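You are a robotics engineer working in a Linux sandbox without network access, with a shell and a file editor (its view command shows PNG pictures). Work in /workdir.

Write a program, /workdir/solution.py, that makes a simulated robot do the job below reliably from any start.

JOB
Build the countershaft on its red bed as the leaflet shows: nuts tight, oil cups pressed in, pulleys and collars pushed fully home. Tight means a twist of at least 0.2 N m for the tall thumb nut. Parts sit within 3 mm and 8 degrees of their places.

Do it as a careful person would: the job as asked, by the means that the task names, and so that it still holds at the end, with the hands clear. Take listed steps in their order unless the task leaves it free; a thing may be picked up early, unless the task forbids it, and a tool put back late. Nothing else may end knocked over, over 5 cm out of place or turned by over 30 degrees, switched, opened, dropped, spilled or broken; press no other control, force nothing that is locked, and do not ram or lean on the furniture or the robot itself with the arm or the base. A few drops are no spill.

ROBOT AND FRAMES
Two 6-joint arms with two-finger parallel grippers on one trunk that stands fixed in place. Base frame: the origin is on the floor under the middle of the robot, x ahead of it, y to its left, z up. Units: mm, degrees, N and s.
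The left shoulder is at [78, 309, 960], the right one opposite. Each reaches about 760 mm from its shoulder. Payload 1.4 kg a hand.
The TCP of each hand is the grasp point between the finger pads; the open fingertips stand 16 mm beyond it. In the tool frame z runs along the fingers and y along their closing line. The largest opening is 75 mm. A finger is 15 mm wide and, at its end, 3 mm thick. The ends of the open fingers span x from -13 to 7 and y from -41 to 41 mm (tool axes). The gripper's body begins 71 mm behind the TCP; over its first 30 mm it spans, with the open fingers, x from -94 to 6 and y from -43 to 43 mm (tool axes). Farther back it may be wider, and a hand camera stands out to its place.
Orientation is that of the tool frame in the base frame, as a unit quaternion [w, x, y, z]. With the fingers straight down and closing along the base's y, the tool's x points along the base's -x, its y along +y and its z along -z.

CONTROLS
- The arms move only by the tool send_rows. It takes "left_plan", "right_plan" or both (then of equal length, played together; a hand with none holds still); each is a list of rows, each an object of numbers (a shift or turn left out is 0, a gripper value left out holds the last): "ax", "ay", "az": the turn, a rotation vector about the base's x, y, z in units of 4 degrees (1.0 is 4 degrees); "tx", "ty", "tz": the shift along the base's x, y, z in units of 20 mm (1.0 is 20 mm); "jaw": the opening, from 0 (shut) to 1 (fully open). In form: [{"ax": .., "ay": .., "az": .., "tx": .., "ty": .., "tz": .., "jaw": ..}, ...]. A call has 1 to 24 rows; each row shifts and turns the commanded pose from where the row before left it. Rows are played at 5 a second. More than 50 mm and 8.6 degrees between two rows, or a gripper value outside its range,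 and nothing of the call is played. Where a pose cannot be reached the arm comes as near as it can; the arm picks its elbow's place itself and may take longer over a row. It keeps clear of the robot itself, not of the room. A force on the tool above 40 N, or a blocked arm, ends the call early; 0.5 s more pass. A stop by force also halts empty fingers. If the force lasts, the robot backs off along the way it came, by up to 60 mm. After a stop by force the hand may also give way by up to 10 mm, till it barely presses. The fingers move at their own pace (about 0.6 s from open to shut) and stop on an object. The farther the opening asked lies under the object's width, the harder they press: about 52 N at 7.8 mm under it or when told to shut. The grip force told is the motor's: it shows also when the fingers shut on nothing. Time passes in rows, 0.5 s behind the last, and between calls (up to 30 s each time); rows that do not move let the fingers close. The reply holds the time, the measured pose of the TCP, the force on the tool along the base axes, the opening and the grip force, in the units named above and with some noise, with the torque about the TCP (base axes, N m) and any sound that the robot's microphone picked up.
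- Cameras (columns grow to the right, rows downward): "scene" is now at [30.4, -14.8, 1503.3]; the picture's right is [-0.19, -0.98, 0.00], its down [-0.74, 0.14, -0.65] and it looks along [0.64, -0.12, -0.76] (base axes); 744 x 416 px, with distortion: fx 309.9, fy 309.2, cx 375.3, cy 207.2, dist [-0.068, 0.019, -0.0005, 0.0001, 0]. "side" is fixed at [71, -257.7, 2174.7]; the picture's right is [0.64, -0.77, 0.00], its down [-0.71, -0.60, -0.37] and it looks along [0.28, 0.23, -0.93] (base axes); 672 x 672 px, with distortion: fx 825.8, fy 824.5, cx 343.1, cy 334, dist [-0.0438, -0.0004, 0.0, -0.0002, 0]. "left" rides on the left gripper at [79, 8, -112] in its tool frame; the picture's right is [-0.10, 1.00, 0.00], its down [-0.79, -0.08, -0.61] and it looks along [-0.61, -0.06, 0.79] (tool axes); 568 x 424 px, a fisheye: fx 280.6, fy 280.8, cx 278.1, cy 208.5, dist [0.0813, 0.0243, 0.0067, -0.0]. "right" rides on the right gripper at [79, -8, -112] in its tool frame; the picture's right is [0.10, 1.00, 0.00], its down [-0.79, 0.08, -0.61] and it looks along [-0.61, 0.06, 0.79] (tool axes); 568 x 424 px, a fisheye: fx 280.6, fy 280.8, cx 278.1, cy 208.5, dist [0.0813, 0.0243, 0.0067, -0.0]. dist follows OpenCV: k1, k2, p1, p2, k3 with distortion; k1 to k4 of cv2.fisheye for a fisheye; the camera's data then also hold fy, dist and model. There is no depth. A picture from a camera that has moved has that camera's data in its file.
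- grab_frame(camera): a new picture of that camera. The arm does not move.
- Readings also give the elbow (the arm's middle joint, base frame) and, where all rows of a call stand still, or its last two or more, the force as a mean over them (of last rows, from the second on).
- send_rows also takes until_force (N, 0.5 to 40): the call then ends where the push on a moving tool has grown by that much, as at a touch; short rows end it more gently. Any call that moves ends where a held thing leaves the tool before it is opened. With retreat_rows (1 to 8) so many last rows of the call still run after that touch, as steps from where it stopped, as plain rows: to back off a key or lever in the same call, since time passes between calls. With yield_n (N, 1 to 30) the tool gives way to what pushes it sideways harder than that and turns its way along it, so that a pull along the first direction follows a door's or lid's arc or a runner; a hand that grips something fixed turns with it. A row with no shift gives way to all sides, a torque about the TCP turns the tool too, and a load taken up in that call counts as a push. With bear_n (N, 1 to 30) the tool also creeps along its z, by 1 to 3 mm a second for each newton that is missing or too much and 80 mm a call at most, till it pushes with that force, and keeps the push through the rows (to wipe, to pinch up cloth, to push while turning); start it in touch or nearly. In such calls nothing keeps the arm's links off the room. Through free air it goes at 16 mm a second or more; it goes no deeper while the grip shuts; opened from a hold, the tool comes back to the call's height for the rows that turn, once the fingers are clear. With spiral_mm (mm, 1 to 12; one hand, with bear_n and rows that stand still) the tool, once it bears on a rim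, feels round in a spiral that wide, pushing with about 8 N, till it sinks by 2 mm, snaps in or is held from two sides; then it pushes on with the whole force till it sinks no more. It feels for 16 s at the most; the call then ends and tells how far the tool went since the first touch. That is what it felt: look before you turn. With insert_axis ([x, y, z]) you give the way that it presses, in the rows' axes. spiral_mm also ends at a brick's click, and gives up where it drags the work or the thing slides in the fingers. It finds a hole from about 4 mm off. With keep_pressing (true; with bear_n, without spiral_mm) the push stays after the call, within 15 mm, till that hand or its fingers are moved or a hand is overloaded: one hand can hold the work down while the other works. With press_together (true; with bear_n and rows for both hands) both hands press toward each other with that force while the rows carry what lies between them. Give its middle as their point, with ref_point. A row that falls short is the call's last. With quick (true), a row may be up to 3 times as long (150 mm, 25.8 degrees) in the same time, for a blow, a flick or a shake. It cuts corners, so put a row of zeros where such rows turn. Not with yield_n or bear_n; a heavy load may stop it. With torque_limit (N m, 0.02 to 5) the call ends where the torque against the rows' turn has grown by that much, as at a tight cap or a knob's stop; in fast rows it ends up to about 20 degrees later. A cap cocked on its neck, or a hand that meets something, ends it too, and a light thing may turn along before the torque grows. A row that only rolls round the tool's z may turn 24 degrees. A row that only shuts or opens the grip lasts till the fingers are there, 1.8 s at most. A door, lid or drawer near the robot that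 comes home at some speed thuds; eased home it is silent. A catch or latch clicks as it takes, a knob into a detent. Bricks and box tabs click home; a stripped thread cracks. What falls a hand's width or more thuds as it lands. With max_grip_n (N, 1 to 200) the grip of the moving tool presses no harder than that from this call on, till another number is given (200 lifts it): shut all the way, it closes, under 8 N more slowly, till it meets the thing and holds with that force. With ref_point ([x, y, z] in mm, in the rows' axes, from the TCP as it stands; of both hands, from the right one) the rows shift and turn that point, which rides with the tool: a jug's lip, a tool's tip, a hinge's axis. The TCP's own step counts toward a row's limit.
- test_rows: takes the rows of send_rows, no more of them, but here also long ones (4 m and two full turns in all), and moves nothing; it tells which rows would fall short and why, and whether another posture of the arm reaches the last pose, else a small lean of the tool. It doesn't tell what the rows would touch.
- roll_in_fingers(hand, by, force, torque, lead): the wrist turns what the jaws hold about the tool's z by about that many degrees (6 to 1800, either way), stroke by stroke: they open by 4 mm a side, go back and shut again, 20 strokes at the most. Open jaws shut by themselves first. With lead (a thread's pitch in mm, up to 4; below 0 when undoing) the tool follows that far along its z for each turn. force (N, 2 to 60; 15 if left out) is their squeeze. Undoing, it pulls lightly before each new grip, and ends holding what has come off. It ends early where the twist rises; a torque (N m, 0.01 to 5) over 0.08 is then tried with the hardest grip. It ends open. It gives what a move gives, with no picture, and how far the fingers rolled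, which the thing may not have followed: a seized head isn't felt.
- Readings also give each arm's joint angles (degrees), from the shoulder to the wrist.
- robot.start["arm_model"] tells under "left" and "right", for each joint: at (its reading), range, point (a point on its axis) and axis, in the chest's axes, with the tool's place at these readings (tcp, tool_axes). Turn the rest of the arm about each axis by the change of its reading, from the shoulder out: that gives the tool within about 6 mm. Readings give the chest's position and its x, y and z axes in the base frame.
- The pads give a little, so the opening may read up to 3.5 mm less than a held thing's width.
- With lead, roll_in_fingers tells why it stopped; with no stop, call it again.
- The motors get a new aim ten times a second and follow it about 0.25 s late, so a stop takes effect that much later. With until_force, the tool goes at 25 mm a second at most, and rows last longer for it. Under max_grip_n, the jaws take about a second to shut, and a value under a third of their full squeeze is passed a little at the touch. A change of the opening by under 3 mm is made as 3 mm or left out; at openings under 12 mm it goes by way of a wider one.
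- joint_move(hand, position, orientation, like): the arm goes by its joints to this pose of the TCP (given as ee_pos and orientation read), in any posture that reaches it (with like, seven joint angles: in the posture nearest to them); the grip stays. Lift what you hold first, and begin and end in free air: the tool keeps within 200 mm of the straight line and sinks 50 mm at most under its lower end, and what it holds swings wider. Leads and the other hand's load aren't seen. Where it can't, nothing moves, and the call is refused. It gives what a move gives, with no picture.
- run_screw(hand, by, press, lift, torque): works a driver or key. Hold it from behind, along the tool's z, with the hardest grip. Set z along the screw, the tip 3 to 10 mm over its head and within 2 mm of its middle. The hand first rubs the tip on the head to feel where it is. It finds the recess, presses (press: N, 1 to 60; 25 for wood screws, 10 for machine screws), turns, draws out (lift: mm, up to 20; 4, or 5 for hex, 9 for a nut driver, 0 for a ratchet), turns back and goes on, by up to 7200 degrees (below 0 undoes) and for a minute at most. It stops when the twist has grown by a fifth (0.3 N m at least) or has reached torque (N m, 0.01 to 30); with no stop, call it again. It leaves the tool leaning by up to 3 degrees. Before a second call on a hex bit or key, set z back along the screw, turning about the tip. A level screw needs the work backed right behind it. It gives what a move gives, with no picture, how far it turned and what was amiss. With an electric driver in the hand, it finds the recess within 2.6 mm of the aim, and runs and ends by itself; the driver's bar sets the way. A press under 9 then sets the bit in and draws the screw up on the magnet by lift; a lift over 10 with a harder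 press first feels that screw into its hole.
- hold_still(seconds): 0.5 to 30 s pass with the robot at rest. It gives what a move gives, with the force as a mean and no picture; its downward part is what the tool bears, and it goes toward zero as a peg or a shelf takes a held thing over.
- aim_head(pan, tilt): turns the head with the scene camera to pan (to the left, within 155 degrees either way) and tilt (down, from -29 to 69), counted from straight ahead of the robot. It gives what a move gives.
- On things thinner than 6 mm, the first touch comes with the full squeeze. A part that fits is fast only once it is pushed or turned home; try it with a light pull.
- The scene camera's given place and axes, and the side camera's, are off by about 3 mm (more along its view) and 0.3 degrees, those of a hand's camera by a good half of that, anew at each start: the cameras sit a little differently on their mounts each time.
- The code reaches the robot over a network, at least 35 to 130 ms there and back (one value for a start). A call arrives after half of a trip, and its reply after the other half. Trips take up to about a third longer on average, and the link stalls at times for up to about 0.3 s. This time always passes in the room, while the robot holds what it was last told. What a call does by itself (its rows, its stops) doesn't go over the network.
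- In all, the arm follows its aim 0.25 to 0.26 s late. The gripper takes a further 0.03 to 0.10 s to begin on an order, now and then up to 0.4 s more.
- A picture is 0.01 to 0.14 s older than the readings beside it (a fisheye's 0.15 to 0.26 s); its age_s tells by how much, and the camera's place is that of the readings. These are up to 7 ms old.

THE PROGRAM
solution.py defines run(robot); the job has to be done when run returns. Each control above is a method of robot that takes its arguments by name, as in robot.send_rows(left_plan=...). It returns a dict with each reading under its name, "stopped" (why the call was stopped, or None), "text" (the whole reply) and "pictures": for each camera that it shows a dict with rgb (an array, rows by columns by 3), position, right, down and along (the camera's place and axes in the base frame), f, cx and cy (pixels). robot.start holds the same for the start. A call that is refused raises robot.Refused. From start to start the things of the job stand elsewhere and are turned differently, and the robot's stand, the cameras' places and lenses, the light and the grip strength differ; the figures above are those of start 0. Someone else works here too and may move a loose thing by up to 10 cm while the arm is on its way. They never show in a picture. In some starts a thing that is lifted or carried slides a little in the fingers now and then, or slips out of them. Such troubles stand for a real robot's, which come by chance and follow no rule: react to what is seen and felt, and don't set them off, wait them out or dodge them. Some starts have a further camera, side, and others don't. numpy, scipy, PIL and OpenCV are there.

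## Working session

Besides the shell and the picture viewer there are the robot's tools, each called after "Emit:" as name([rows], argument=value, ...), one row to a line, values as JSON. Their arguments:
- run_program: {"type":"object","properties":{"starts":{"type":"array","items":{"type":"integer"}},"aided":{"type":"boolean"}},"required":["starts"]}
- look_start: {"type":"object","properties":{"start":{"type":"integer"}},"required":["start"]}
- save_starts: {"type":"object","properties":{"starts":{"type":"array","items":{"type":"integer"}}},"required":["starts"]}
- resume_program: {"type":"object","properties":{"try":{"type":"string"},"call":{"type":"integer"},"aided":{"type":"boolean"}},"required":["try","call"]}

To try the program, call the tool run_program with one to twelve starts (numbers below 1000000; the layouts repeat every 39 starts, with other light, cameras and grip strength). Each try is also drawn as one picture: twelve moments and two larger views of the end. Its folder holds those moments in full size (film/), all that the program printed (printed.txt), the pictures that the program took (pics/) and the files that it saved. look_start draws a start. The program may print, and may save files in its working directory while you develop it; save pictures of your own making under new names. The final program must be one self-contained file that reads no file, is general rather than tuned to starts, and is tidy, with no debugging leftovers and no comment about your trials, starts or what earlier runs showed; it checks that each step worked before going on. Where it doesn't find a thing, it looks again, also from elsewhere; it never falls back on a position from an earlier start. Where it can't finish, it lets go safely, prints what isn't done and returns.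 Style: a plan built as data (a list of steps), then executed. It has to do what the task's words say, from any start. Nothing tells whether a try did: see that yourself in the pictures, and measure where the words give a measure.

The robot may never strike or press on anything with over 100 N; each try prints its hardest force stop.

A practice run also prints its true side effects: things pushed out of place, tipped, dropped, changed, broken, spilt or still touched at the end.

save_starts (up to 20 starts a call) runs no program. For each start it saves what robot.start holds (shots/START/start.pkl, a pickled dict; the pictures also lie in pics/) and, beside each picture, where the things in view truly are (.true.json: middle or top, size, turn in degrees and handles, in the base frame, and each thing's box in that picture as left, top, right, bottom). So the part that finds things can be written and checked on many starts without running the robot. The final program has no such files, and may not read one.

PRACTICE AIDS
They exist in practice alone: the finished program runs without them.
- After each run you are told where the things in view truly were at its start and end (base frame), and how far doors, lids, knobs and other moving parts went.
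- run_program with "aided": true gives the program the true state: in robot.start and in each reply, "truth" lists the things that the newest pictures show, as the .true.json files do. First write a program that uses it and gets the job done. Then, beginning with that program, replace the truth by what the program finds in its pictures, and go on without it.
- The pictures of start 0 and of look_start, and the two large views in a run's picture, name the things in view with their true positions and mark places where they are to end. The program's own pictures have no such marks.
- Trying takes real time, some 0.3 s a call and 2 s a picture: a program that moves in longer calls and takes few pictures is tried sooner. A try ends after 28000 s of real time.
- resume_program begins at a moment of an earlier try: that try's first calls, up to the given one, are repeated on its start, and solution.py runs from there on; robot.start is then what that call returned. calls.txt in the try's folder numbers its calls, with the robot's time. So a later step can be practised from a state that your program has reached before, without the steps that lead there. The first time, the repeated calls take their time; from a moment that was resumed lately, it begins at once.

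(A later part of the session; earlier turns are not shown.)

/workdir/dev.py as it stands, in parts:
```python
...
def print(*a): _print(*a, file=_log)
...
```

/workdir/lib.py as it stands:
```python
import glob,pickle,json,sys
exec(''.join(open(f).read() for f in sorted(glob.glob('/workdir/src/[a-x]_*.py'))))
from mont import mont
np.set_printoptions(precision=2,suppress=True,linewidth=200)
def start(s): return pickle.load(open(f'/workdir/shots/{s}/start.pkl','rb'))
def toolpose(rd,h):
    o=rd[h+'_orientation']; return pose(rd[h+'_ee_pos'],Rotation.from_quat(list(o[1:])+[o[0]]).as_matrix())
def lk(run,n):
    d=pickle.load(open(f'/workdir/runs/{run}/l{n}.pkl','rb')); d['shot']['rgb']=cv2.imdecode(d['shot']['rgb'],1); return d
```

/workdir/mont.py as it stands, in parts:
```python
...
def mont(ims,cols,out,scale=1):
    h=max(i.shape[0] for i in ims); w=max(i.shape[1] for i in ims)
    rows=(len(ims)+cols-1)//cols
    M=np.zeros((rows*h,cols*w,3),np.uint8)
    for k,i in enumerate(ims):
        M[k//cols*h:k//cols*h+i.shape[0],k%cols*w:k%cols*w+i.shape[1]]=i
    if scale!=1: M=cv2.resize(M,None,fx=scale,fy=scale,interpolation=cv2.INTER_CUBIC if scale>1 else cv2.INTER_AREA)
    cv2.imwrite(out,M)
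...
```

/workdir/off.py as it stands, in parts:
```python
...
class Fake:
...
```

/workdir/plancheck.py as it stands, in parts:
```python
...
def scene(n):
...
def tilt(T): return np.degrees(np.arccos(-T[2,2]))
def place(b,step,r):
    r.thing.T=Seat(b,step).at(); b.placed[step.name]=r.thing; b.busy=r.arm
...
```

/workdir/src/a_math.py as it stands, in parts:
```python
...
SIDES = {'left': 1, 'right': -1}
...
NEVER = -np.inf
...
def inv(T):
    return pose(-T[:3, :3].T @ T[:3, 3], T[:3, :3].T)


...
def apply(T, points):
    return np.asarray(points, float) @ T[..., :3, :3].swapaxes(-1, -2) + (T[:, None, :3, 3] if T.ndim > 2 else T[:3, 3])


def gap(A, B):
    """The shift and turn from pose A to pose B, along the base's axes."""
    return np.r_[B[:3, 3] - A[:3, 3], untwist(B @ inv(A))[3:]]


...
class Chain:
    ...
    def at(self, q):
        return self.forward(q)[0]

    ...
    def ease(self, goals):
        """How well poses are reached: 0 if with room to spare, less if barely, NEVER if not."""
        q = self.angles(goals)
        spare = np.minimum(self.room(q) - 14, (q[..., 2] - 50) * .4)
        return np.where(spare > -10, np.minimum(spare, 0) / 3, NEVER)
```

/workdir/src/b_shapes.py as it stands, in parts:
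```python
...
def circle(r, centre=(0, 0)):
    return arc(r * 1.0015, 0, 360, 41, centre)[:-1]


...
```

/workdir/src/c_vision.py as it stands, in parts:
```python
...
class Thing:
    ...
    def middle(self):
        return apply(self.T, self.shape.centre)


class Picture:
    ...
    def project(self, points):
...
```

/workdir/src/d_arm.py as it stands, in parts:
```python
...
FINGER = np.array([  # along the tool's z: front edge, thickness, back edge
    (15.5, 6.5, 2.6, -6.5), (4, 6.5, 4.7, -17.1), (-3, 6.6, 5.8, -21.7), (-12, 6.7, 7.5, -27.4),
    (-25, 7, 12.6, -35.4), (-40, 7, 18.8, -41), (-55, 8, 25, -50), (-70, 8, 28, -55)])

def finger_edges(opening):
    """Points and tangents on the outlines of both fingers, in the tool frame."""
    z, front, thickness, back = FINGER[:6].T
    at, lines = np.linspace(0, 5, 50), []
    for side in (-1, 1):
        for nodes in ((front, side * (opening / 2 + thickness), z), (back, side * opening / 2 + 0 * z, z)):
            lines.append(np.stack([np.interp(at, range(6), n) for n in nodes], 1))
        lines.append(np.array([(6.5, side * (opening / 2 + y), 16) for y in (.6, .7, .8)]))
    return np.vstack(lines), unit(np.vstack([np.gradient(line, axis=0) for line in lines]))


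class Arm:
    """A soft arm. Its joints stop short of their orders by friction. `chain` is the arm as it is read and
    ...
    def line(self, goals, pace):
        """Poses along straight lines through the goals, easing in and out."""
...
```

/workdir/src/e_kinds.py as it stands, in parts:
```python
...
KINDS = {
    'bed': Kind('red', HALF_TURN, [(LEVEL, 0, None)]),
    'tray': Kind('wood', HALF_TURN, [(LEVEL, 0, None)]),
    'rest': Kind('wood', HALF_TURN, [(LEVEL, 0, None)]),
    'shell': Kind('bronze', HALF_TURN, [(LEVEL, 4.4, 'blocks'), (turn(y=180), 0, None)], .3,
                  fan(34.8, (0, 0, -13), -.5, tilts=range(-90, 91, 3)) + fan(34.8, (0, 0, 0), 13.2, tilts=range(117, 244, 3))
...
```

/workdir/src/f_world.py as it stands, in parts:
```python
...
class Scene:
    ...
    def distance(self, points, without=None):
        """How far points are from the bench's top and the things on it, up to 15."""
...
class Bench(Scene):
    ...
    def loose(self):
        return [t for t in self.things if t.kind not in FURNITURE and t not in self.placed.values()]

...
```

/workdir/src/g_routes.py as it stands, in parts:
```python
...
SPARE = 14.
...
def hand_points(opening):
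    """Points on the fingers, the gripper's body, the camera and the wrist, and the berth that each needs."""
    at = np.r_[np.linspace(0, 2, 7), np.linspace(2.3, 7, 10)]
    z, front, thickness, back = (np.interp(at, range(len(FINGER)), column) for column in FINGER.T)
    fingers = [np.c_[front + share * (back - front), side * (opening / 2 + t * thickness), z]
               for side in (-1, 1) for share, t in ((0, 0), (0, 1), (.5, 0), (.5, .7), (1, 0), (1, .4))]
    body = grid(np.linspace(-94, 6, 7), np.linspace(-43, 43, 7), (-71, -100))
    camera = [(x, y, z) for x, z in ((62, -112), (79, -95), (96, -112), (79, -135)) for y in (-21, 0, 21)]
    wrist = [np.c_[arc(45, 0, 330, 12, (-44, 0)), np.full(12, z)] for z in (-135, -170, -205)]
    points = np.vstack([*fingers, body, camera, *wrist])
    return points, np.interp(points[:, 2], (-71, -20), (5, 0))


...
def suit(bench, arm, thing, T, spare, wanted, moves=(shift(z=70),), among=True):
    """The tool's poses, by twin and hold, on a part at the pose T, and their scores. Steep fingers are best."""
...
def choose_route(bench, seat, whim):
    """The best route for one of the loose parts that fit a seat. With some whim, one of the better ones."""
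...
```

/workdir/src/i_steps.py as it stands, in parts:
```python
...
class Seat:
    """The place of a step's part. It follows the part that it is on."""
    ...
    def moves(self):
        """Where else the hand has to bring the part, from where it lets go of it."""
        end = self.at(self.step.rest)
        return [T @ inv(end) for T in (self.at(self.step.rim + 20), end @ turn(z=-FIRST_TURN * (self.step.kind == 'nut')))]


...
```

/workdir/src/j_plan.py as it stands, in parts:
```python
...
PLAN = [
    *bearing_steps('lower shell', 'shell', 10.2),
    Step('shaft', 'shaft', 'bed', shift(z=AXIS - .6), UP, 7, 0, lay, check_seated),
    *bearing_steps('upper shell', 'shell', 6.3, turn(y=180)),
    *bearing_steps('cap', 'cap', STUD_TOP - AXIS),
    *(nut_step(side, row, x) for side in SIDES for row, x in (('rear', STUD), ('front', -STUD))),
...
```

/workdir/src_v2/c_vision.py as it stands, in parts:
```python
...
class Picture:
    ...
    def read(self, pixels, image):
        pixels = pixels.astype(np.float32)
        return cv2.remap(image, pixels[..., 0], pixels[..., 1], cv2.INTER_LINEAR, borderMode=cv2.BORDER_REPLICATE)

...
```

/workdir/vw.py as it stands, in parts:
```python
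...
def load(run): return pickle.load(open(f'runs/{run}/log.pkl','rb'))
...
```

View /workdir/v/m.jpg

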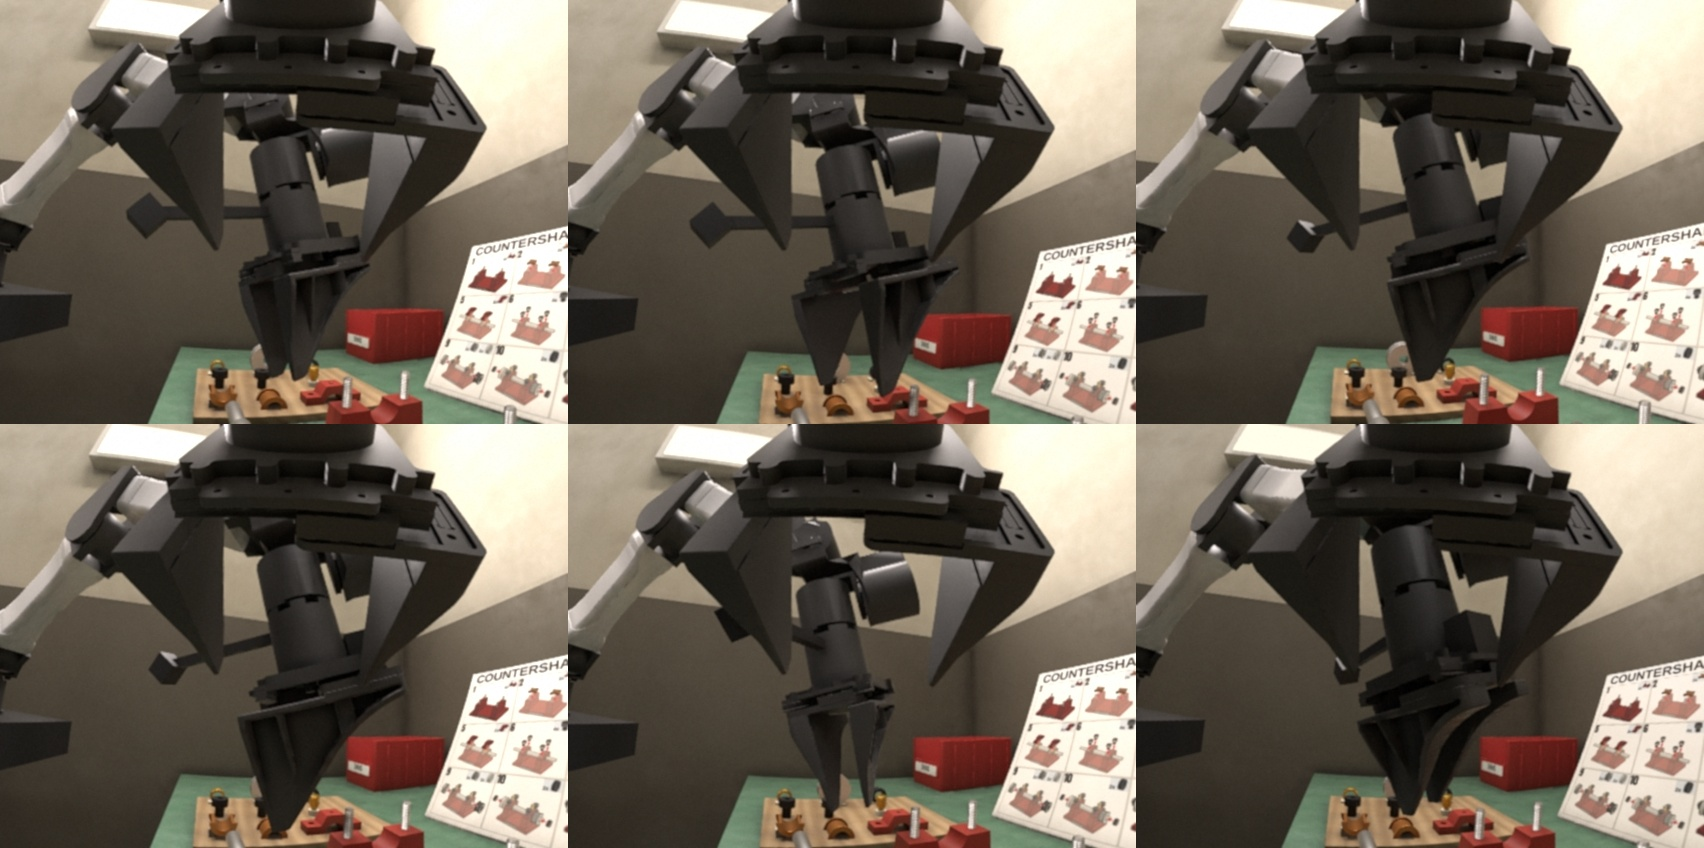

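```bash
cd /workdir; cat > t6.py <<'E'
from off import *
o=pickle.load(open('runs/035_start0/hand.pkl','rb')); ims=[]
for k,y in ((3,None),(2,None),(4,'x')):
    shot,_,TL,TR,mount,op=o[k]; p=Picture(shot); p.T=TR@mount
    M=inv(p.T)@TL; eye=inv(M)[:3,3]; print(eye,op)
    s=4; a=np.arange(110,-120,-1/s); z=np.arange(-170,40,1/s); A,Z=np.meshgrid(a,z)
    pts=np.stack([A,0*A+np.sign(eye[1])*(op/2+4),Z],-1) if y is None else np.stack([0*A,A,Z],-1)
    uv=p.project(apply(M,pts.reshape(-1,3))).reshape(*A.shape,2).astype(np.float32)
    im=cv2.remap((255*(shot['rgb'][:,:,::-1]/255.)**.55).astype(np.uint8),uv,None,cv2.INTER_CUBIC)
    for v in range(-120,111,10): cv2.line(im,(int((110-v)*s),0),(int((110-v)*s),12),(0,255,255)); cv2.putText(im,str(v),(int((110-v)*s)-10,24),0,.35,(0,255,255))
    for v in range(-170,40,10): cv2.putText(im,str(v),(2,int((v+170)*s)+4),0,.35,(0,255,255))
    for v in range(-120,111,10):
        for w in range(-170,40,10): cv2.circle(im,(int((110-v)*s),int((w+170)*s)),1,(0,255,255))
    if y is None:
        for zz,f,t,bk in FINGER:
            for x in (f,bk): cv2.circle(im,(int((110-x)*s),int((zz+170)*s)),3,(0,0,255),-1)
    ims.append(im)
mont(ims[:1]+ims[2:],2,'v/m.jpg',1)
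E
python3 t6.py
```

```text
[ -24.02 -224.68  -57.7 ] 75.0
[ -20.12 -228.04  -52.62] 25.2
[219.   -64.25 -51.04] 25.2
```

View /workdir/v/m.jpg

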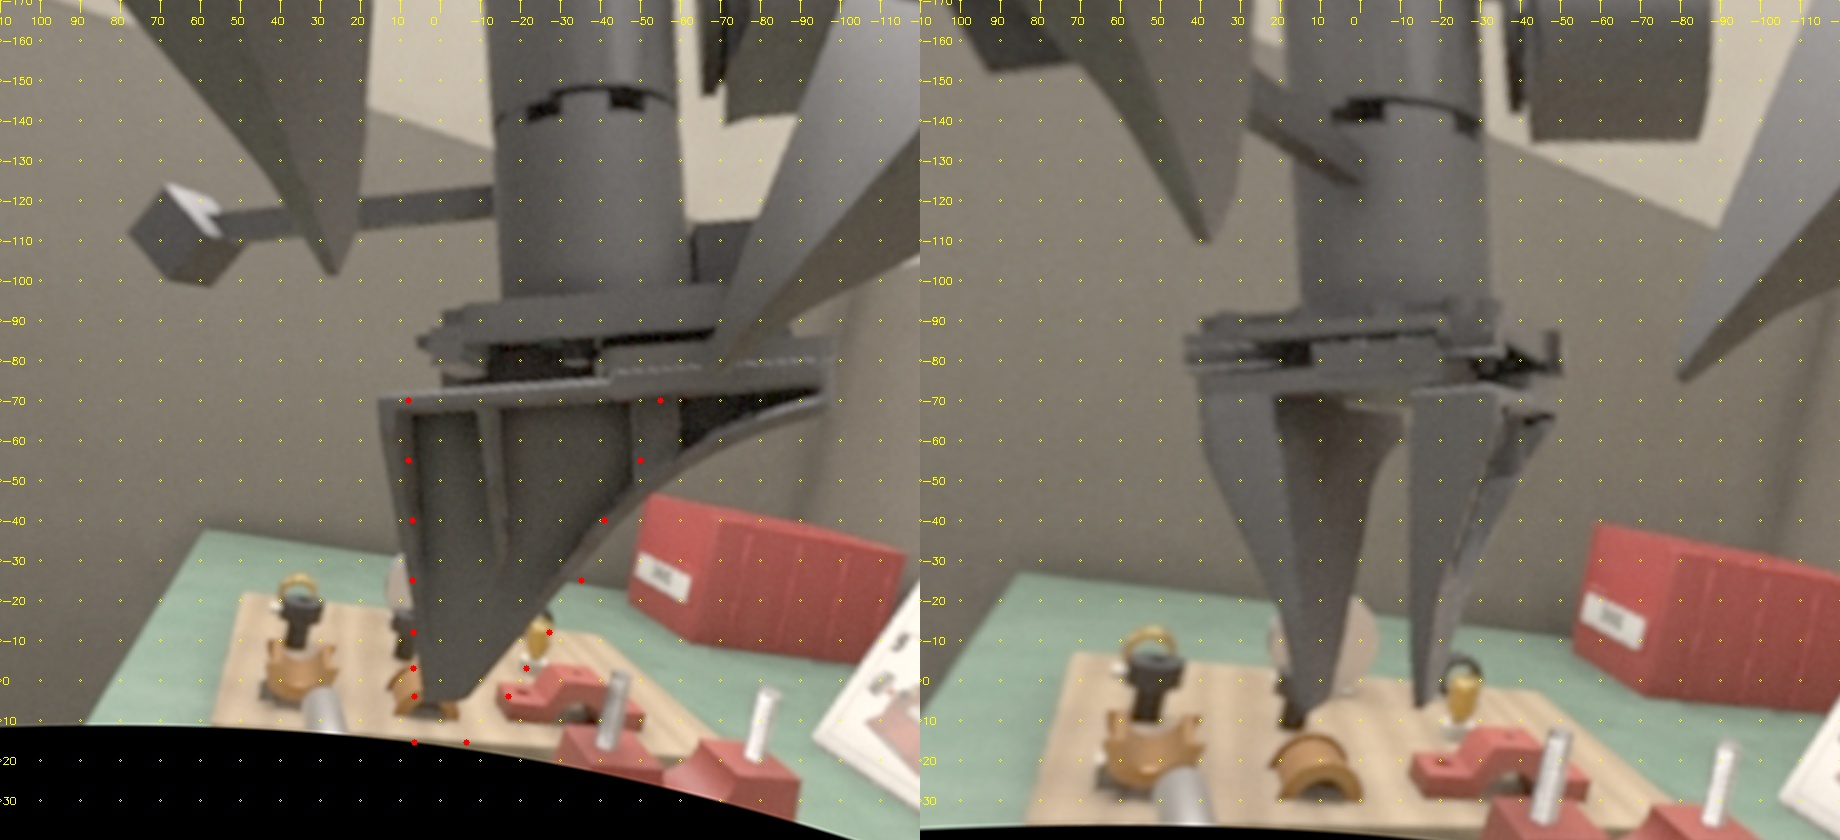

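```bash
cd /workdir; cat plancheck.py; cat > t6.py <<'E'
from off import *
import lib
res={}
for n in range(0,39,3):
    f=Fake(n); res[n]=[Arm(f,h).mount for h in SIDES]
pickle.dump(res,open(sys.argv[1],'wb'))
E
python3 t6.py /tmp/m0.pkl
python3 - <<'E'
import re
s=open('src/d_arm.py').read()
s=s.replace("""    (-25, 7, 12.6, -35.4), (-40, 7, 18.8, -41), (-55, 8, 25, -50), (-70, 8, 28, -55)])""","""    (-25, 7, 12.6, -38), (-40, 7, 18.8, -60), (-50, 8, 23, -92), (-70, 8, 28, -94)])""")
open('src/d_arm.py','w').write(s)
s=open('src/g_routes.py').read()
s=s.replace("""    at = np.r_[np.linspace(0, 2, 7), np.linspace(2.3, 7, 10)]""","""    at = np.r_[np.linspace(0, 2, 7), np.linspace(2.5, 6, 8), 7]""")
s=s.replace("""((0, 0), (0, 1), (.5, 0), (.5, .7), (1, 0), (1, .4))]""","""((0, 0), (0, 1), (.3, 0), (.3, 1), (.65, 0), (.65, .8), (1, 0), (1, .6))]""")
open('src/g_routes.py','w').write(s)
E
python3 t6.py /tmp/m1.pkl; python3 - <<'E'
from off import *
a,b=(pickle.load(open(f'/tmp/m{k}.pkl','rb')) for k in (0,1))
d=np.array([[gap(x,y)[:3] for x,y in zip(a[n],b[n])] for n in a]); print(d.mean(0),d.std(0))
E
```

```text
from off import *
import time,builtins
def scene(n):
    b=Bench(Fake(n)); b.robot.clock=0; x,y,w=BEDS[n]
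    bed=b.placed['bed']=Thing('bed',shift(x,y,740)@turn(z=w),STILL)
    t=[t for t in truth_of(n) if 'stepped' in t['name']][0]; S=lambda z:shift(*t['centre'][:2],z)@turn(z=t['yaw']+90)
    b.things=[bed,Thing('shaft',S(773.9),STILL),Thing('rest',S(740),STILL),Thing('tray',shift(570,280,740),STILL),Thing('tray',shift(570,-220,740),STILL)]
    for k,*p in TRAYL:
        kind=k.replace('lower ','').replace('upper ',''); T=shift(*p)@turn(y=180*('upper' in k)); b.things.append(Thing(kind,T,STILL))
        h=KINDS[kind].kit['upper' in k][2]
        if h: b.holders.append(Thing(h,shift(*p[:2],751.5)))
    return b
def tilt(T): return np.degrees(np.arccos(-T[2,2]))
def place(b,step,r):
    r.thing.T=Seat(b,step).at(); b.placed[step.name]=r.thing; b.busy=r.arm
if __name__=='__main__':
  for n in [int(x) for x in sys.argv[1:]] or [0,1,5,18,22,25]:
    b=scene(n); out=[]; t0=time.time()
    for step in PLAN:
        seat=Seat(b,step)
        for _ in range(3):
            r=choose_route(b,seat,0); E=seat.at()@r.hold.T; P=r.start@r.hold.T
            o='%s %s%s %.0f t%d/%d%s'%(step.kind[:3],r.arm.hand[0],'*' if (r.thing.middle[1]-30)*r.arm.side<-60 else '',r.score,tilt(P),tilt(E),'^' if E[2,0]>.1 else '')
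            if r.stop is None: break
            out.append(o+' STOP %s'%r.stop[:3,3].round()); r.thing.T=r.stop
        place(b,step,r)
        if step.kind=='nut': a,h,f,l=widest_sweep(b,seat); o+=' sw%s%d/%d'%(a.hand[0],tilt(h),f-l)
        if step.put in (slide_on,set_cup):
            op,pk=pokes(step.kind); c,p=map(np.array,zip(*pk)); o+=' pk%.1f'%max((rate(b,a,seat.at()@p,op,1,[pose(-20*seat.way)],r.thing)-c).max() for a in b.arms.values())
        out.append(o)
    print(n,BEDS[n],'%.0fs'%(time.time()-t0),' | '.join(out))
[[-0.14  0.01  0.43]
 [-0.15 -0.01  0.48]] [[0.02 0.01 0.08]
 [0.05 0.02 0.18]]
```

```bash
cd /workdir; python3 - <<'E'
s=open('src/d_arm.py').read()
s=s.replace("(-25, 7, 12.6, -38)","(-25, 7, 12.6, -35.4)").replace("FINGER[:6].T","FINGER[:5].T").replace("np.linspace(0, 5, 50), []","np.linspace(0, 4, 44), []").replace("np.interp(at, range(6), n)","np.interp(at, range(5), n)")
open('src/d_arm.py','w').write(s)
E
python3 t6.py /tmp/m1.pkl; python3 - <<'E'
from off import *
a,b=(pickle.load(open(f'/tmp/m{k}.pkl','rb')) for k in (0,1))
d=np.array([[gap(x,y)[:3] for x,y in zip(a[n],b[n])] for n in a]); print(d.mean(0),d.std(0))
E
python3 plancheck.py 1 22 2>&1 | tr '|' '\n' | paste - - - 
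```

```text
[[-0.03  0.03  0.09]
 [-0.04 -0.01  0.12]] [[0.02 0.01 0.04]
 [0.02 0.01 0.06]]
/workdir/plancheck.py:13: RuntimeWarning: invalid value encountered in arccos	  def tilt(T): return np.degrees(np.arccos(-T[2,2]))	1 [637.  26.  21.] 4s she l -6 t42/42 
 she r -7 t48/48 	 sha r -5 t24/42 	 she l -6 t42/42 
 she r -7 t45/45 	 cap l -6 t42/42 	 cap r -7 t45/45 
 nut l -6 t45/45 swl50/90 	 nut l -5 t35/34 swl47/114 	 nut r -8 t60/60 swr61/66 
 nut r -6 t45/45 swr58/102 	 oil l -5 t40/40 pk-4.0 	 oil r -7 t50/50 pk-5.0 
 spa l -3 t10/22 pk0.0 	 vee l -3 t14/24 pk0.0 	 fla r -4 t5/45 pk-2.5 
 col l -5 t30/30 pk0.0 	 col r -5 t24/45 pk-2.5	Traceback (most recent call last):
  File "/workdir/plancheck.py", line 23, in <module>	    o='%s %s%s %.0f t%d/%d%s'%(step.kind[:3],r.arm.hand[0],'*' if (r.thing.middle[1]-30)*r.arm.side<-60 else '',r.score,tilt(P),tilt(E),'^' if E[2,0]>.1 else '')	      ~~~~~~~~~~~~~~~~~~~~~~~^~~~~~~~~~~~~~~~~~~~~~~~~~~~~~~~~~~~~~~~~~~~~~~~~~~~~~~~~~~~~~~~~~~~~~~~~~~~~~~~~~~~~~~~~~~~~~~~~~~~~~~~~~~~~~~~~~~~~~~~~~~~~~~~~~~~
ValueError: cannot convert float NaN to integer		
```

```bash
cd /workdir; sed -i 's/np.arccos(-T\[2,2\])/np.arccos(np.clip(-T[2,2],-1,1))/' plancheck.py; python3 plancheck.py $(seq 0 38) > /tmp/pc.txt 2>&1; awk -F'|' '{print $1,"|",$14,"|",$15,"|",$16,"|",$17,"|",$18}' /tmp/pc.txt | cut -c1-190; grep -c STOP /tmp/pc.txt; grep -o "sw[lr][0-9/]*" /tmp/pc.txt | cut -d/ -f2 | sort -n | head -20 | tr '\n' ' '
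```

```text
0 [587.   4.  -2.] 4s she l -4 t29/29  |  spa l -1 t0/10 pk-0.5  |  vee l -3 t14/24 pk-0.5  |  fla r -3 t5/24 pk0.0  |  col l -4 t30/30 pk-0.5  |  col r -3 t24/24 pk0.0
1 [637.  26.  21.] 3s she l -6 t42/42  |  spa l -3 t10/22 pk0.0  |  vee l -3 t14/24 pk0.0  |  fla r -4 t5/45 pk-2.5  |  col l -5 t30/30 pk0.0  |  col r -5 t24/45 pk-2.5
2 [620.  20.   6.] 3s she l -5 t36/36  |  spa l -2 t0/10 pk-0.5  |  vee l -3 t14/24 pk-0.5  |  fla r -3 t4/34 pk-1.5  |  col l -4 t30/30 pk-0.5  |  col r -4 t24/34 pk-1.5
3 [610.  10.   5.] 3s she l -5 t36/36  |  spa l -2 t0/10 pk-0.0  |  vee l -3 t14/24 pk-0.1  |  fla r -3 t10/30 pk-1.0  |  col l -4 t30/30 pk-0.2  |  col r -4 t19/30 pk-1.0
4 [601.   6.   9.] 4s she l -5 t33/33  |  spa l -3 t10/22 pk0.0  |  vee l -3 t14/24 pk0.0  |  fla r -3 t10/30 pk-1.0  |  col l -4 t30/30 pk0.0  |  col r -4 t19/30 pk-1.0
5 [632.  40. -29.] 3s she l -6 t42/42  |  oil r -6 t45/45 pk-4.5  |  spa l -4 t0/40 pk-3.0  |  vee l -6 t14/45 pk-3.5  |  fla r -4 t4/34 pk0.0  |  col l -6 t30/50 pk-3.5 
6 [634.  42.   5.] 3s she l -5 t36/36  |  spa l -2 t0/20 pk-0.5  |  vee l -4 t20/30 pk-0.5  |  fla r -4 t10/40 pk-1.5  |  col l -4 t30/30 pk-0.5  |  col r -5 t20/40 pk-1.5
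7 [629.  14. -20.] 3s she l -6 t42/42  |  spa l -4 t0/40 pk-2.1  |  vee l -5 t19/40 pk-2.5  |  fla r -3 t4/24 pk0.0  |  col l -5 t30/40 pk-2.5  |  col r -4 t20/30 pk0.0
8 [620.  14.  -1.] 3s she l -5 t36/36  |  spa l -2 t0/19 pk-1.0  |  vee l -4 t20/30 pk-1.0  |  fla r -3 t10/30 pk-0.7  |  col l -4 t30/30 pk-1.0  |  col r -4 t19/30 pk-0.8
9 [624.   5.  -1.] 3s she l -5 t39/39  |  spa l -2 t0/19 pk-1.0  |  vee l -4 t20/30 pk-1.0  |  fla r -3 t10/30 pk-1.0  |  col l -4 t30/30 pk-1.0  |  col r -4 t19/30 pk-1.0
10 [631.  16.   0.] 3s she l -5 t39/39  |  spa l -2 t0/19 pk-1.0  |  vee l -4 t20/30 pk-1.0  |  fla r -3 t4/34 pk-1.0  |  col l -4 t30/30 pk-1.0  |  col r -4 t24/34 pk-1.0
11 [598.  58.   0.] 3s she l -4 t27/27  |  spa l -1 t0/10 pk-0.5  |  vee l -3 t14/24 pk-0.5  |  fla r -3 t10/30 pk-0.5  |  col l -4 t30/19 pk-0.5  |  col r -4 t20/30 pk-0.5
12 [637.  33.  -4.] 3s she l -5 t39/39  |  spa l -3 t0/29 pk-1.5  |  vee l -4 t15/35 pk-1.5  |  fla r -3 t4/34 pk-0.5  |  col l -5 t35/35 pk-1.5  |  col r -4 t24/34 pk-0.5
13 [596.  41.  -1.] 4s she l -4 t29/29  |  spa l -1 t0/10 pk-0.5  |  vee l -3 t14/24 pk-0.5  |  fla r -3 t10/30 pk-0.5  |  col l -4 t30/30 pk-0.5  |  col r -4 t19/30 pk-0.5
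14 [588.   6.  -3.] 4s she l -4 t29/29  |  spa l -2 t0/19 pk-0.5  |  vee l -3 t14/24 pk-0.5  |  fla r -3 t4/24 pk0.0  |  col l -4 t30/30 pk-0.5  |  col r -3 t24/24 pk0.0
15 [625.  55. -11.] 3s she l -5 t36/36  |  spa l -3 t0/29 pk-1.5  |  vee l -4 t14/35 pk-1.5  |  fla r -3 t4/34 pk0.0  |  col l -5 t35/35 pk-1.5  |  col r -4 t24/34 pk0.0
16 [621.  56.  16.] 3s she l -5 t33/33  |  spa l -2 t10/14 pk0.0  |  vee l -3 t19/19 pk0.0  |  fla r -4 t10/40 pk-2.0  |  col l -4 t30/19 pk0.0  |  col r -5 t20/40 pk-2.0
17 [586.  58.  -2.] 4s she l -4 t24/24  |  spa l -1 t0/10 pk-0.5  |  vee l -3 t19/19 pk-0.5  |  fla r -3 t5/24 pk0.0  |  col l -4 t30/19 pk-0.5  |  col r -4 t20/30 pk0.0
18 [640.  45. -32.] 2s she l -7 t45/45  |  oil r -7 t50/50 pk-4.5  |  spa l -5 t0/40 pk-3.7  |  vee l -6 t15/55 pk-4.0  |  fla r -4 t5/34 pk0.0  |  col l -7 t30/50 pk-4.4 
19 [634.  50.  -7.] 3s she l -5 t36/36  |  spa l -3 t0/29 pk-1.5  |  vee l -4 t14/35 pk-1.5  |  fla r -3 t4/34 pk-0.5  |  col l -5 t35/35 pk-1.5  |  col r -5 t24/34 pk-0.5
20 [628.  -1.   9.] 3s she l -6 t42/42  |  spa l -3 t10/22 pk0.0  |  vee l -4 t20/30 pk0.0  |  fla r -3 t4/34 pk-1.5  |  col l -4 t30/30 pk0.0  |  col r -4 t24/34 pk-1.5
21 [620.  52.  11.] 3s she l -5 t33/33  |  spa l -3 t10/22 pk0.0  |  vee l -3 t14/24 pk0.0  |  fla r -4 t10/40 pk-1.5  |  col l -4 t30/30 pk0.0  |  col r -5 t20/40 pk-1.5
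22 [634.  41. -19.] 3s she l -6 t39/39  |  spa l -4 t0/40 pk-2.1  |  vee l -5 t19/40 pk-2.5  |  fla r -4 t4/34 pk0.0  |  col l -5 t30/40 pk-2.5  |  col r -5 t24/34 pk0.0
23 [609.   7.   7.] 4s she l -5 t36/36  |  spa l -3 t10/22 pk0.0  |  vee l -3 t14/24 pk0.0  |  fla r -3 t10/30 pk-1.0  |  col l -4 t30/30 pk0.0  |  col r -4 t19/30 pk-1.0
24 [608.  14. -13.] 4s she l -5 t36/36  |  spa l -3 t0/29 pk-1.5  |  vee l -4 t14/35 pk-1.5  |  fla r -3 t4/24 pk0.0  |  col l -5 t30/30 pk-1.5  |  col r -4 t24/24 pk0.0
25 [630.  35.  29.] 3s she l -6 t42/42  |  spa l -3 t10/14 pk0.0  |  vee l -3 t14/24 pk0.0  |  fla r -5 t10/50 pk-3.4  |  col l -5 t30/19 pk0.0  |  col r -6 t19/50 pk-3.5
26 [606.  48.   8.] 3s she l -4 t29/29  |  spa l -2 t10/14 pk0.0  |  vee l -3 t19/19 pk0.0  |  fla r -3 t4/34 pk-1.3  |  col l -4 t30/19 pk0.0  |  col r -4 t24/34 pk-1.5
27 [600.  21.  -3.] 3s she l -4 t33/33  |  spa l -2 t0/19 pk-1.0  |  vee l -3 t14/24 pk-1.0  |  fla r -3 t4/24 pk-0.1  |  col l -4 t30/30 pk-1.0  |  col r -4 t20/30 pk-0.2
28 [614.  16.  10.] 3s she l -5 t36/36  |  spa l -3 t10/22 pk0.0  |  vee l -3 t14/24 pk0.0  |  fla r -3 t4/34 pk-1.5  |  col l -4 t30/30 pk0.0  |  col r -4 t24/34 pk-1.5
29 [591.  31.   2.] 4s she l -4 t29/29  |  spa l -1 t0/10 pk-0.3  |  vee l -3 t19/19 pk-0.5  |  fla r -3 t5/24 pk-0.5  |  col l -4 t30/19 pk-0.5  |  col r -4 t20/30 pk-0.5
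30 [594.  62.   7.] 4s she l -4 t27/27  |  oil r -6 t45/45 pk-4.2  |  spa l -1 t0/10 pk0.0  |  vee l -3 t19/19 pk0.0  |  fla r -3 t4/34 pk-1.0  |  col l -4 t30/19 pk0.0 
31 [599.  59.  -8.] 3s she l -4 t29/29  |  spa l -2 t0/19 pk-1.0  |  vee l -3 t14/24 pk-1.0  |  fla r -3 t10/30 pk0.0  |  col l -4 t30/30 pk-1.0  |  col r -4 t19/30 pk0.0
32 [617.   5. -14.] 3s she l -6 t39/39  |  spa l -3 t0/29 pk-1.5  |  vee l -4 t14/35 pk-1.5  |  fla r -3 t4/24 pk0.0  |  col l -5 t35/35 pk-1.8  |  col r -4 t24/24 pk0.0
33 [626.  14. -19.] 3s she l -6 t39/39  |  spa l -4 t9/31 pk-2.0  |  vee l -5 t19/40 pk-2.0  |  fla r -3 t4/24 pk0.0  |  col l -5 t30/40 pk-2.3  |  col r -4 t19/30 pk0.0
34 [588.   4.  -5.] 4s she l -4 t29/29  |  spa l -2 t0/19 pk-0.8  |  vee l -3 t14/24 pk-1.0  |  fla r -3 t4/24 pk0.0  |  col l -4 t30/30 pk-1.0  |  col r -3 t24/24 pk0.0
35 [633.  19.   5.] 3s she l -5 t39/39  |  spa l -3 t10/22 pk-0.5  |  vee l -4 t20/30 pk-0.5  |  fla r -3 t4/34 pk-1.5  |  col l -4 t30/30 pk-0.5  |  col r -5 t24/34 pk-1.5
36 [616.  11. -15.] 3s she l -6 t36/36  |  spa l -3 t0/29 pk-1.5  |  vee l -4 t14/35 pk-1.9  |  fla r -3 t4/24 pk0.0  |  col l -5 t35/35 pk-2.0  |  col r -4 t24/24 pk0.0
37 [639.  15.  16.] 3s she l -6 t42/42  |  spa l -3 t10/22 pk0.0  |  vee l -4 t20/30 pk0.0  |  fla r -4 t4/45 pk-2.0  |  col l -4 t30/30 pk0.0  |  col r -5 t20/40 pk-2.2
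38 [615.   1.  -6.] 3s she l -5 t36/36  |  spa l -2 t0/20 pk-1.0  |  vee l -4 t20/30 pk-1.0  |  fla r -3 t4/24 pk0.0  |  col l -4 t30/30 pk-1.0  |  col r -4 t20/30 pk0.0
3
54 54 60 66 66 66 66 66 66 66 72 72 72 72 72 72 72 72 78 78 
```

```bash
cd /workdir; grep STOP /tmp/pc.txt | cut -c1-420; sed -i 's/np.interp(points\[:, 2\], (-71, -20), (5, 0))/np.interp(points[:, 2], (-50, -15), (6, 0))/' src/g_routes.py; python3 plancheck.py 1 5 7 18 22 25 30 37 | cut -c1-520
```

```text
5 [632.  40. -29.] 3s she l -6 t42/42 | she l* -11 t48/48 | sha l -4 t10/30 | she l -6 t42/42 | she r -13 t54/54 | cap l -6 t42/42 | cap r -21 t33/33 STOP [535.  66. 740.] | cap l -8 t39/39 | nut l -7 t55/54 swl58/78 | nut l -5 t40/40 swl50/102 | nut r -7 t45/45 swr52/84 | nut r -5 t40/40 swr52/108 | oil l -6 t45/45 pk-4.5 | oil r -6 t45/45 pk-4.5 | spa l -4 t0/40 pk-3.0 | vee l -6 t14/45 pk-3.5 | fla r -4 t4/34 pk0.
18 [640.  45. -32.] 2s she l -7 t45/45 | she l* -12 t48/48 | sha l -4 t10/30 | she l -7 t42/42 | she l* -16 t54/54 | cap l -7 t42/42 | cap r -24 t39/39 STOP [529.  52. 740.] | cap l -8 t39/39 | nut l -8 t55/54 swl58/66 | nut l -6 t40/40 swl50/96 | nut r -7 t50/50 swr52/78 | nut r -5 t40/40 swr52/102 | oil l -6 t45/45 pk-5.0 | oil r -7 t50/50 pk-4.5 | spa l -5 t0/40 pk-3.7 | vee l -6 t15/55 pk-4.0 | fla r -4 t5/34 pk0
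30 [594.  62.   7.] 4s she l -4 t27/27 | she r -6 t42/42 | sha l -4 t17/24 | she l -4 t27/27 | she r -6 t39/39 | cap r -10 t51/51 | cap l -29 t25/25 STOP [455.  48. 751.] | cap r -7 t42/42 | nut l -5 t35/34 swl52/120 | nut l -4 t20/20 swl25/120 | nut r -7 t50/50 swr52/72 | nut r -6 t40/40 swr52/114 | oil l -4 t29/29 pk-3.0 | oil r -6 t45/45 pk-4.2 | spa l -1 t0/10 pk0.0 | vee l -3 t19/19 pk0.0 | fla r -3 t4/34 pk-1.0
1 [637.  26.  21.] 4s she l -6 t42/42 | she r -7 t48/48 | sha r -5 t24/42 | she l -6 t42/42 | she r -7 t45/45 | cap l -6 t42/42 | cap r -7 t45/45 | nut l -6 t45/45 swl50/90 | nut l -5 t35/34 swl47/114 | nut r -8 t60/60 swr61/66 | nut r -6 t45/45 swr58/102 | oil l -5 t40/40 pk-4.0 | oil r -7 t50/50 pk-5.0 | spa l -3 t10/22 pk0.0 | vee l -3 t14/24 pk0.0 | fla r -4 t5/45 pk-2.5 | col l -5 t30/30 pk0.0 | col r -5 t24/45 pk-2.5
5 [632.  40. -29.] 3s she l -6 t42/42 | she l* -11 t48/48 | sha r -7 t31/56 | she l -6 t42/42 | she r -13 t54/54 | cap l -6 t42/42 | cap r -21 t33/33 STOP [535.  66. 740.] | cap l -8 t39/39 | nut l -7 t55/54 swl58/78 | nut l -5 t40/40 swl50/102 | nut r -7 t45/45 swr52/84 | nut r -5 t40/40 swr52/108 | oil l -6 t45/45 pk-4.5 | oil r -6 t45/45 pk-4.5 | spa l -5 t10/41 pk-3.0 | vee l -6 t14/45 pk-3.5 | fla r -4 t4/34 pk0.0 | col l -6 t30/50 pk-3.5 | col r -5 t24/34 pk0.0
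7 [629.  14. -20.] 3s she l -6 t42/42 | she r -7 t48/48 | sha l -6 t31/48 | she l -6 t39/39 | she r -7 t48/48 | cap l -6 t39/39 | cap r -7 t48/48 | nut l -7 t55/54 swl61/84 | nut l -5 t40/40 swl52/108 | nut r -6 t45/45 swr50/84 | nut r -5 t35/34 swr47/108 | oil l -6 t45/45 pk-4.5 | oil r -6 t40/40 pk-4.0 | spa l -4 t0/40 pk-2.1 | vee l -5 t19/40 pk-2.5 | fla r -3 t4/24 pk0.0 | col l -5 t30/40 pk-2.5 | col r -4 t20/30 pk0.0
18 [640.  45. -32.] 3s she l -7 t45/45 | she l* -12 t48/48 | sha l -7 t10/40 | she l -7 t42/42 | she l* -16 t54/54 | cap l -7 t42/42 | cap r -26 t39/39 STOP [529.  52. 740.] | cap l -8 t39/39 | nut l -8 t55/54 swl58/66 | nut l -6 t40/40 swl50/96 | nut r -7 t50/50 swr52/78 | nut r -5 t40/40 swr52/102 | oil l -6 t45/45 pk-5.0 | oil r -7 t50/50 pk-4.5 | spa l -5 t0/50 pk-3.7 | vee l -6 t15/55 pk-4.0 | fla r -4 t5/34 pk0.0 | col l -7 t30/50 pk-4.4 | col r -5 t20/40 pk0.0
22 [634.  41. -19.] 3s she l -6 t39/39 | she r -8 t51/51 | sha l -4 t14/33 | she l -6 t39/39 | she r -8 t48/48 | cap l -6 t39/39 | cap r -8 t51/51 | nut l -7 t50/50 swl58/84 | nut l -5 t35/34 swl50/108 | nut r -7 t50/50 swr52/72 | nut r -5 t40/40 swr52/108 | oil l -6 t45/45 pk-4.5 | oil r -7 t50/50 pk-4.5 | spa l -4 t0/40 pk-2.1 | vee l -5 t19/40 pk-2.5 | fla r -4 t4/34 pk0.0 | col l -5 t30/40 pk-2.5 | col r -5 t24/34 pk0.0
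25 [630.  35.  29.] 3s she l -6 t42/42 | she r -7 t48/48 | sha r -5 t17/42 | she l -6 t42/42 | she r -7 t45/45 | cap l -7 t45/45 | cap r -7 t48/48 | nut l -5 t40/40 swl52/108 | nut l -4 t29/29 swl41/120 | nut r -8 t60/60 swr61/66 | nut r -6 t45/45 swr58/102 | oil l -5 t35/34 pk-3.5 | oil r -8 t50/50 pk-5.5 | spa l -3 t10/14 pk0.0 | vee l -3 t14/24 pk0.0 | fla r -5 t10/50 pk-3.4 | col l -5 t30/19 pk0.0 | col r -6 t19/50 pk-3.5Traceback (most recent call last):
  File "/workdir/plancheck.py", line 22, in <module>
    r=choose_route(b,seat,0); E=seat.at()@r.hold.T; P=r.start@r.hold.T
  File "<string>", line 1243, in choose_route
lib.Trouble: no hand can take the cap to its place
```

```bash
cd /workdir; cat > t6.py <<'E'
from plancheck import *
for n,last in ((30,5),(18,6)):
    b=scene(n)
    for step in PLAN[:last]: place(b,step,choose_route(b,Seat(b,step),0))
    seat=Seat(b,PLAN[last]); kind=KINDS['cap']
    for thing in [t for t in b.loose() if t.kind=='cap']:
      for arm in b.arms.values():
        p1,s1=suit(b,arm,thing,thing.T,SPARE,4); p2,s2=suit(b,arm,thing,seat.at(),4,2,seat.moves())
        print(n,thing.middle,arm.hand,'pick',[round(tilt(p1[0,h])) for h in range(47) if s1[:,h].max()>NEVER],'seat',[round(tilt(p2[0,h])) for h in range(47) if s2[:,h].max()>NEVER])
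        if n==30 and arm.hand=='left' and thing.middle[1]>0 or n==18 and arm.hand=='right' and thing.middle[1]<0:
          for P,op in ((p1,42),(p2,32)):
            for h in (30,33,36,39,42):
                T=max(P[:,h],key=lambda T:T[0,2]); pts,berth=hand_points(op); d=b.distance(apply(T,pts),thing)-berth; print('   ',op,round(tilt(T)),arm.body.ease(T[None]),d.min().round(1),pts[d.argmin()],apply(T,pts[d.argmin()]).round())
E
python3 t6.py
```

```text
30 [615.   212.   764.95] left pick [] seat [24, 27, 30, 33, 36, 39, 42, 45, 48, 51, 54, 57, 60, 63, 66]
    42 21 [0.] -2.0 [  7.  -36.7 -32.5] [584. 175. 813.]
    42 30 [0.] -3.0 [  7.  -36.7 -32.5] [575. 175. 807.]
    42 39 [0.] -3.0 [ -9.41 -36.7  -32.5 ] [580. 175. 811.]
    42 48 [0.] -2.0 [ -9.41 -36.7  -32.5 ] [571. 175. 804.]
    42 57 [0.] -6.0 [  96.  -21. -112.] [439. 191. 752.]
    32 21 [-1.24] 2.2 [ -1.95 -16.    15.5 ] [584. 100. 825.]
    32 30 [0.] 2.2 [ -1.95 -16.    15.5 ] [581. 100. 824.]
    32 39 [0.] 2.8 [ -1.95 -16.    15.5 ] [578.  99. 823.]
    32 48 [0.] 2.8 [  2.6 -16.   15.5] [573.  99. 817.]
    32 57 [0.] 2.8 [  2.6 -16.   15.5] [571.  98. 815.]
30 [615.   212.   764.95] right pick [] seat [51, 54, 57, 60, 63, 66]
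30 [ 615.   -152.    764.95] left pick [] seat [24, 27, 30, 33, 36, 39, 42, 45, 48, 51, 54, 57, 60, 63, 66]
30 [ 615.   -152.    764.95] right pick [24, 27, 30, 33, 36, 39, 42, 45, 48, 51] seat [51, 54, 57, 60, 63, 66]
18 [ 615.   -152.    764.95] left pick [] seat [36, 39, 42, 45, 48, 51, 54, 57, 60, 63, 66]
18 [ 615.   -152.    764.95] right pick [24, 27, 30, 33, 36, 39, 42, 45, 48, 51] seat [63, 66]
    42 21 [-1.56] 9.0 [  8. -21. -50.] [ 577. -173.  829.]
    42 30 [0.] 9.0 [  8. -21. -50.] [ 565. -173.  822.]
    42 39 [0.] 9.0 [  8. -21. -50.] [ 555. -173.  813.]
    42 48 [0.] 9.0 [  6.5 -21.   15.5] [ 596. -173.  761.]
    42 57 [0.] -6.0 [  96.  -21. -112.] [ 439. -173.  752.]
    32 21 [-inf] 2.2 [ -1.95 -16.    15.5 ] [598. -12. 825.]
    32 30 [-inf] 2.2 [ -1.95 -16.    15.5 ] [595. -11. 824.]
    32 39 [-inf] 2.8 [ -1.95 -16.    15.5 ] [593.  -9. 823.]
    32 48 [-inf] 2.8 [  2.6 -16.   15.5] [588.  -6. 817.]
    32 57 [-inf] 2.8 [  2.6 -16.   15.5] [587.  -6. 815.]
```

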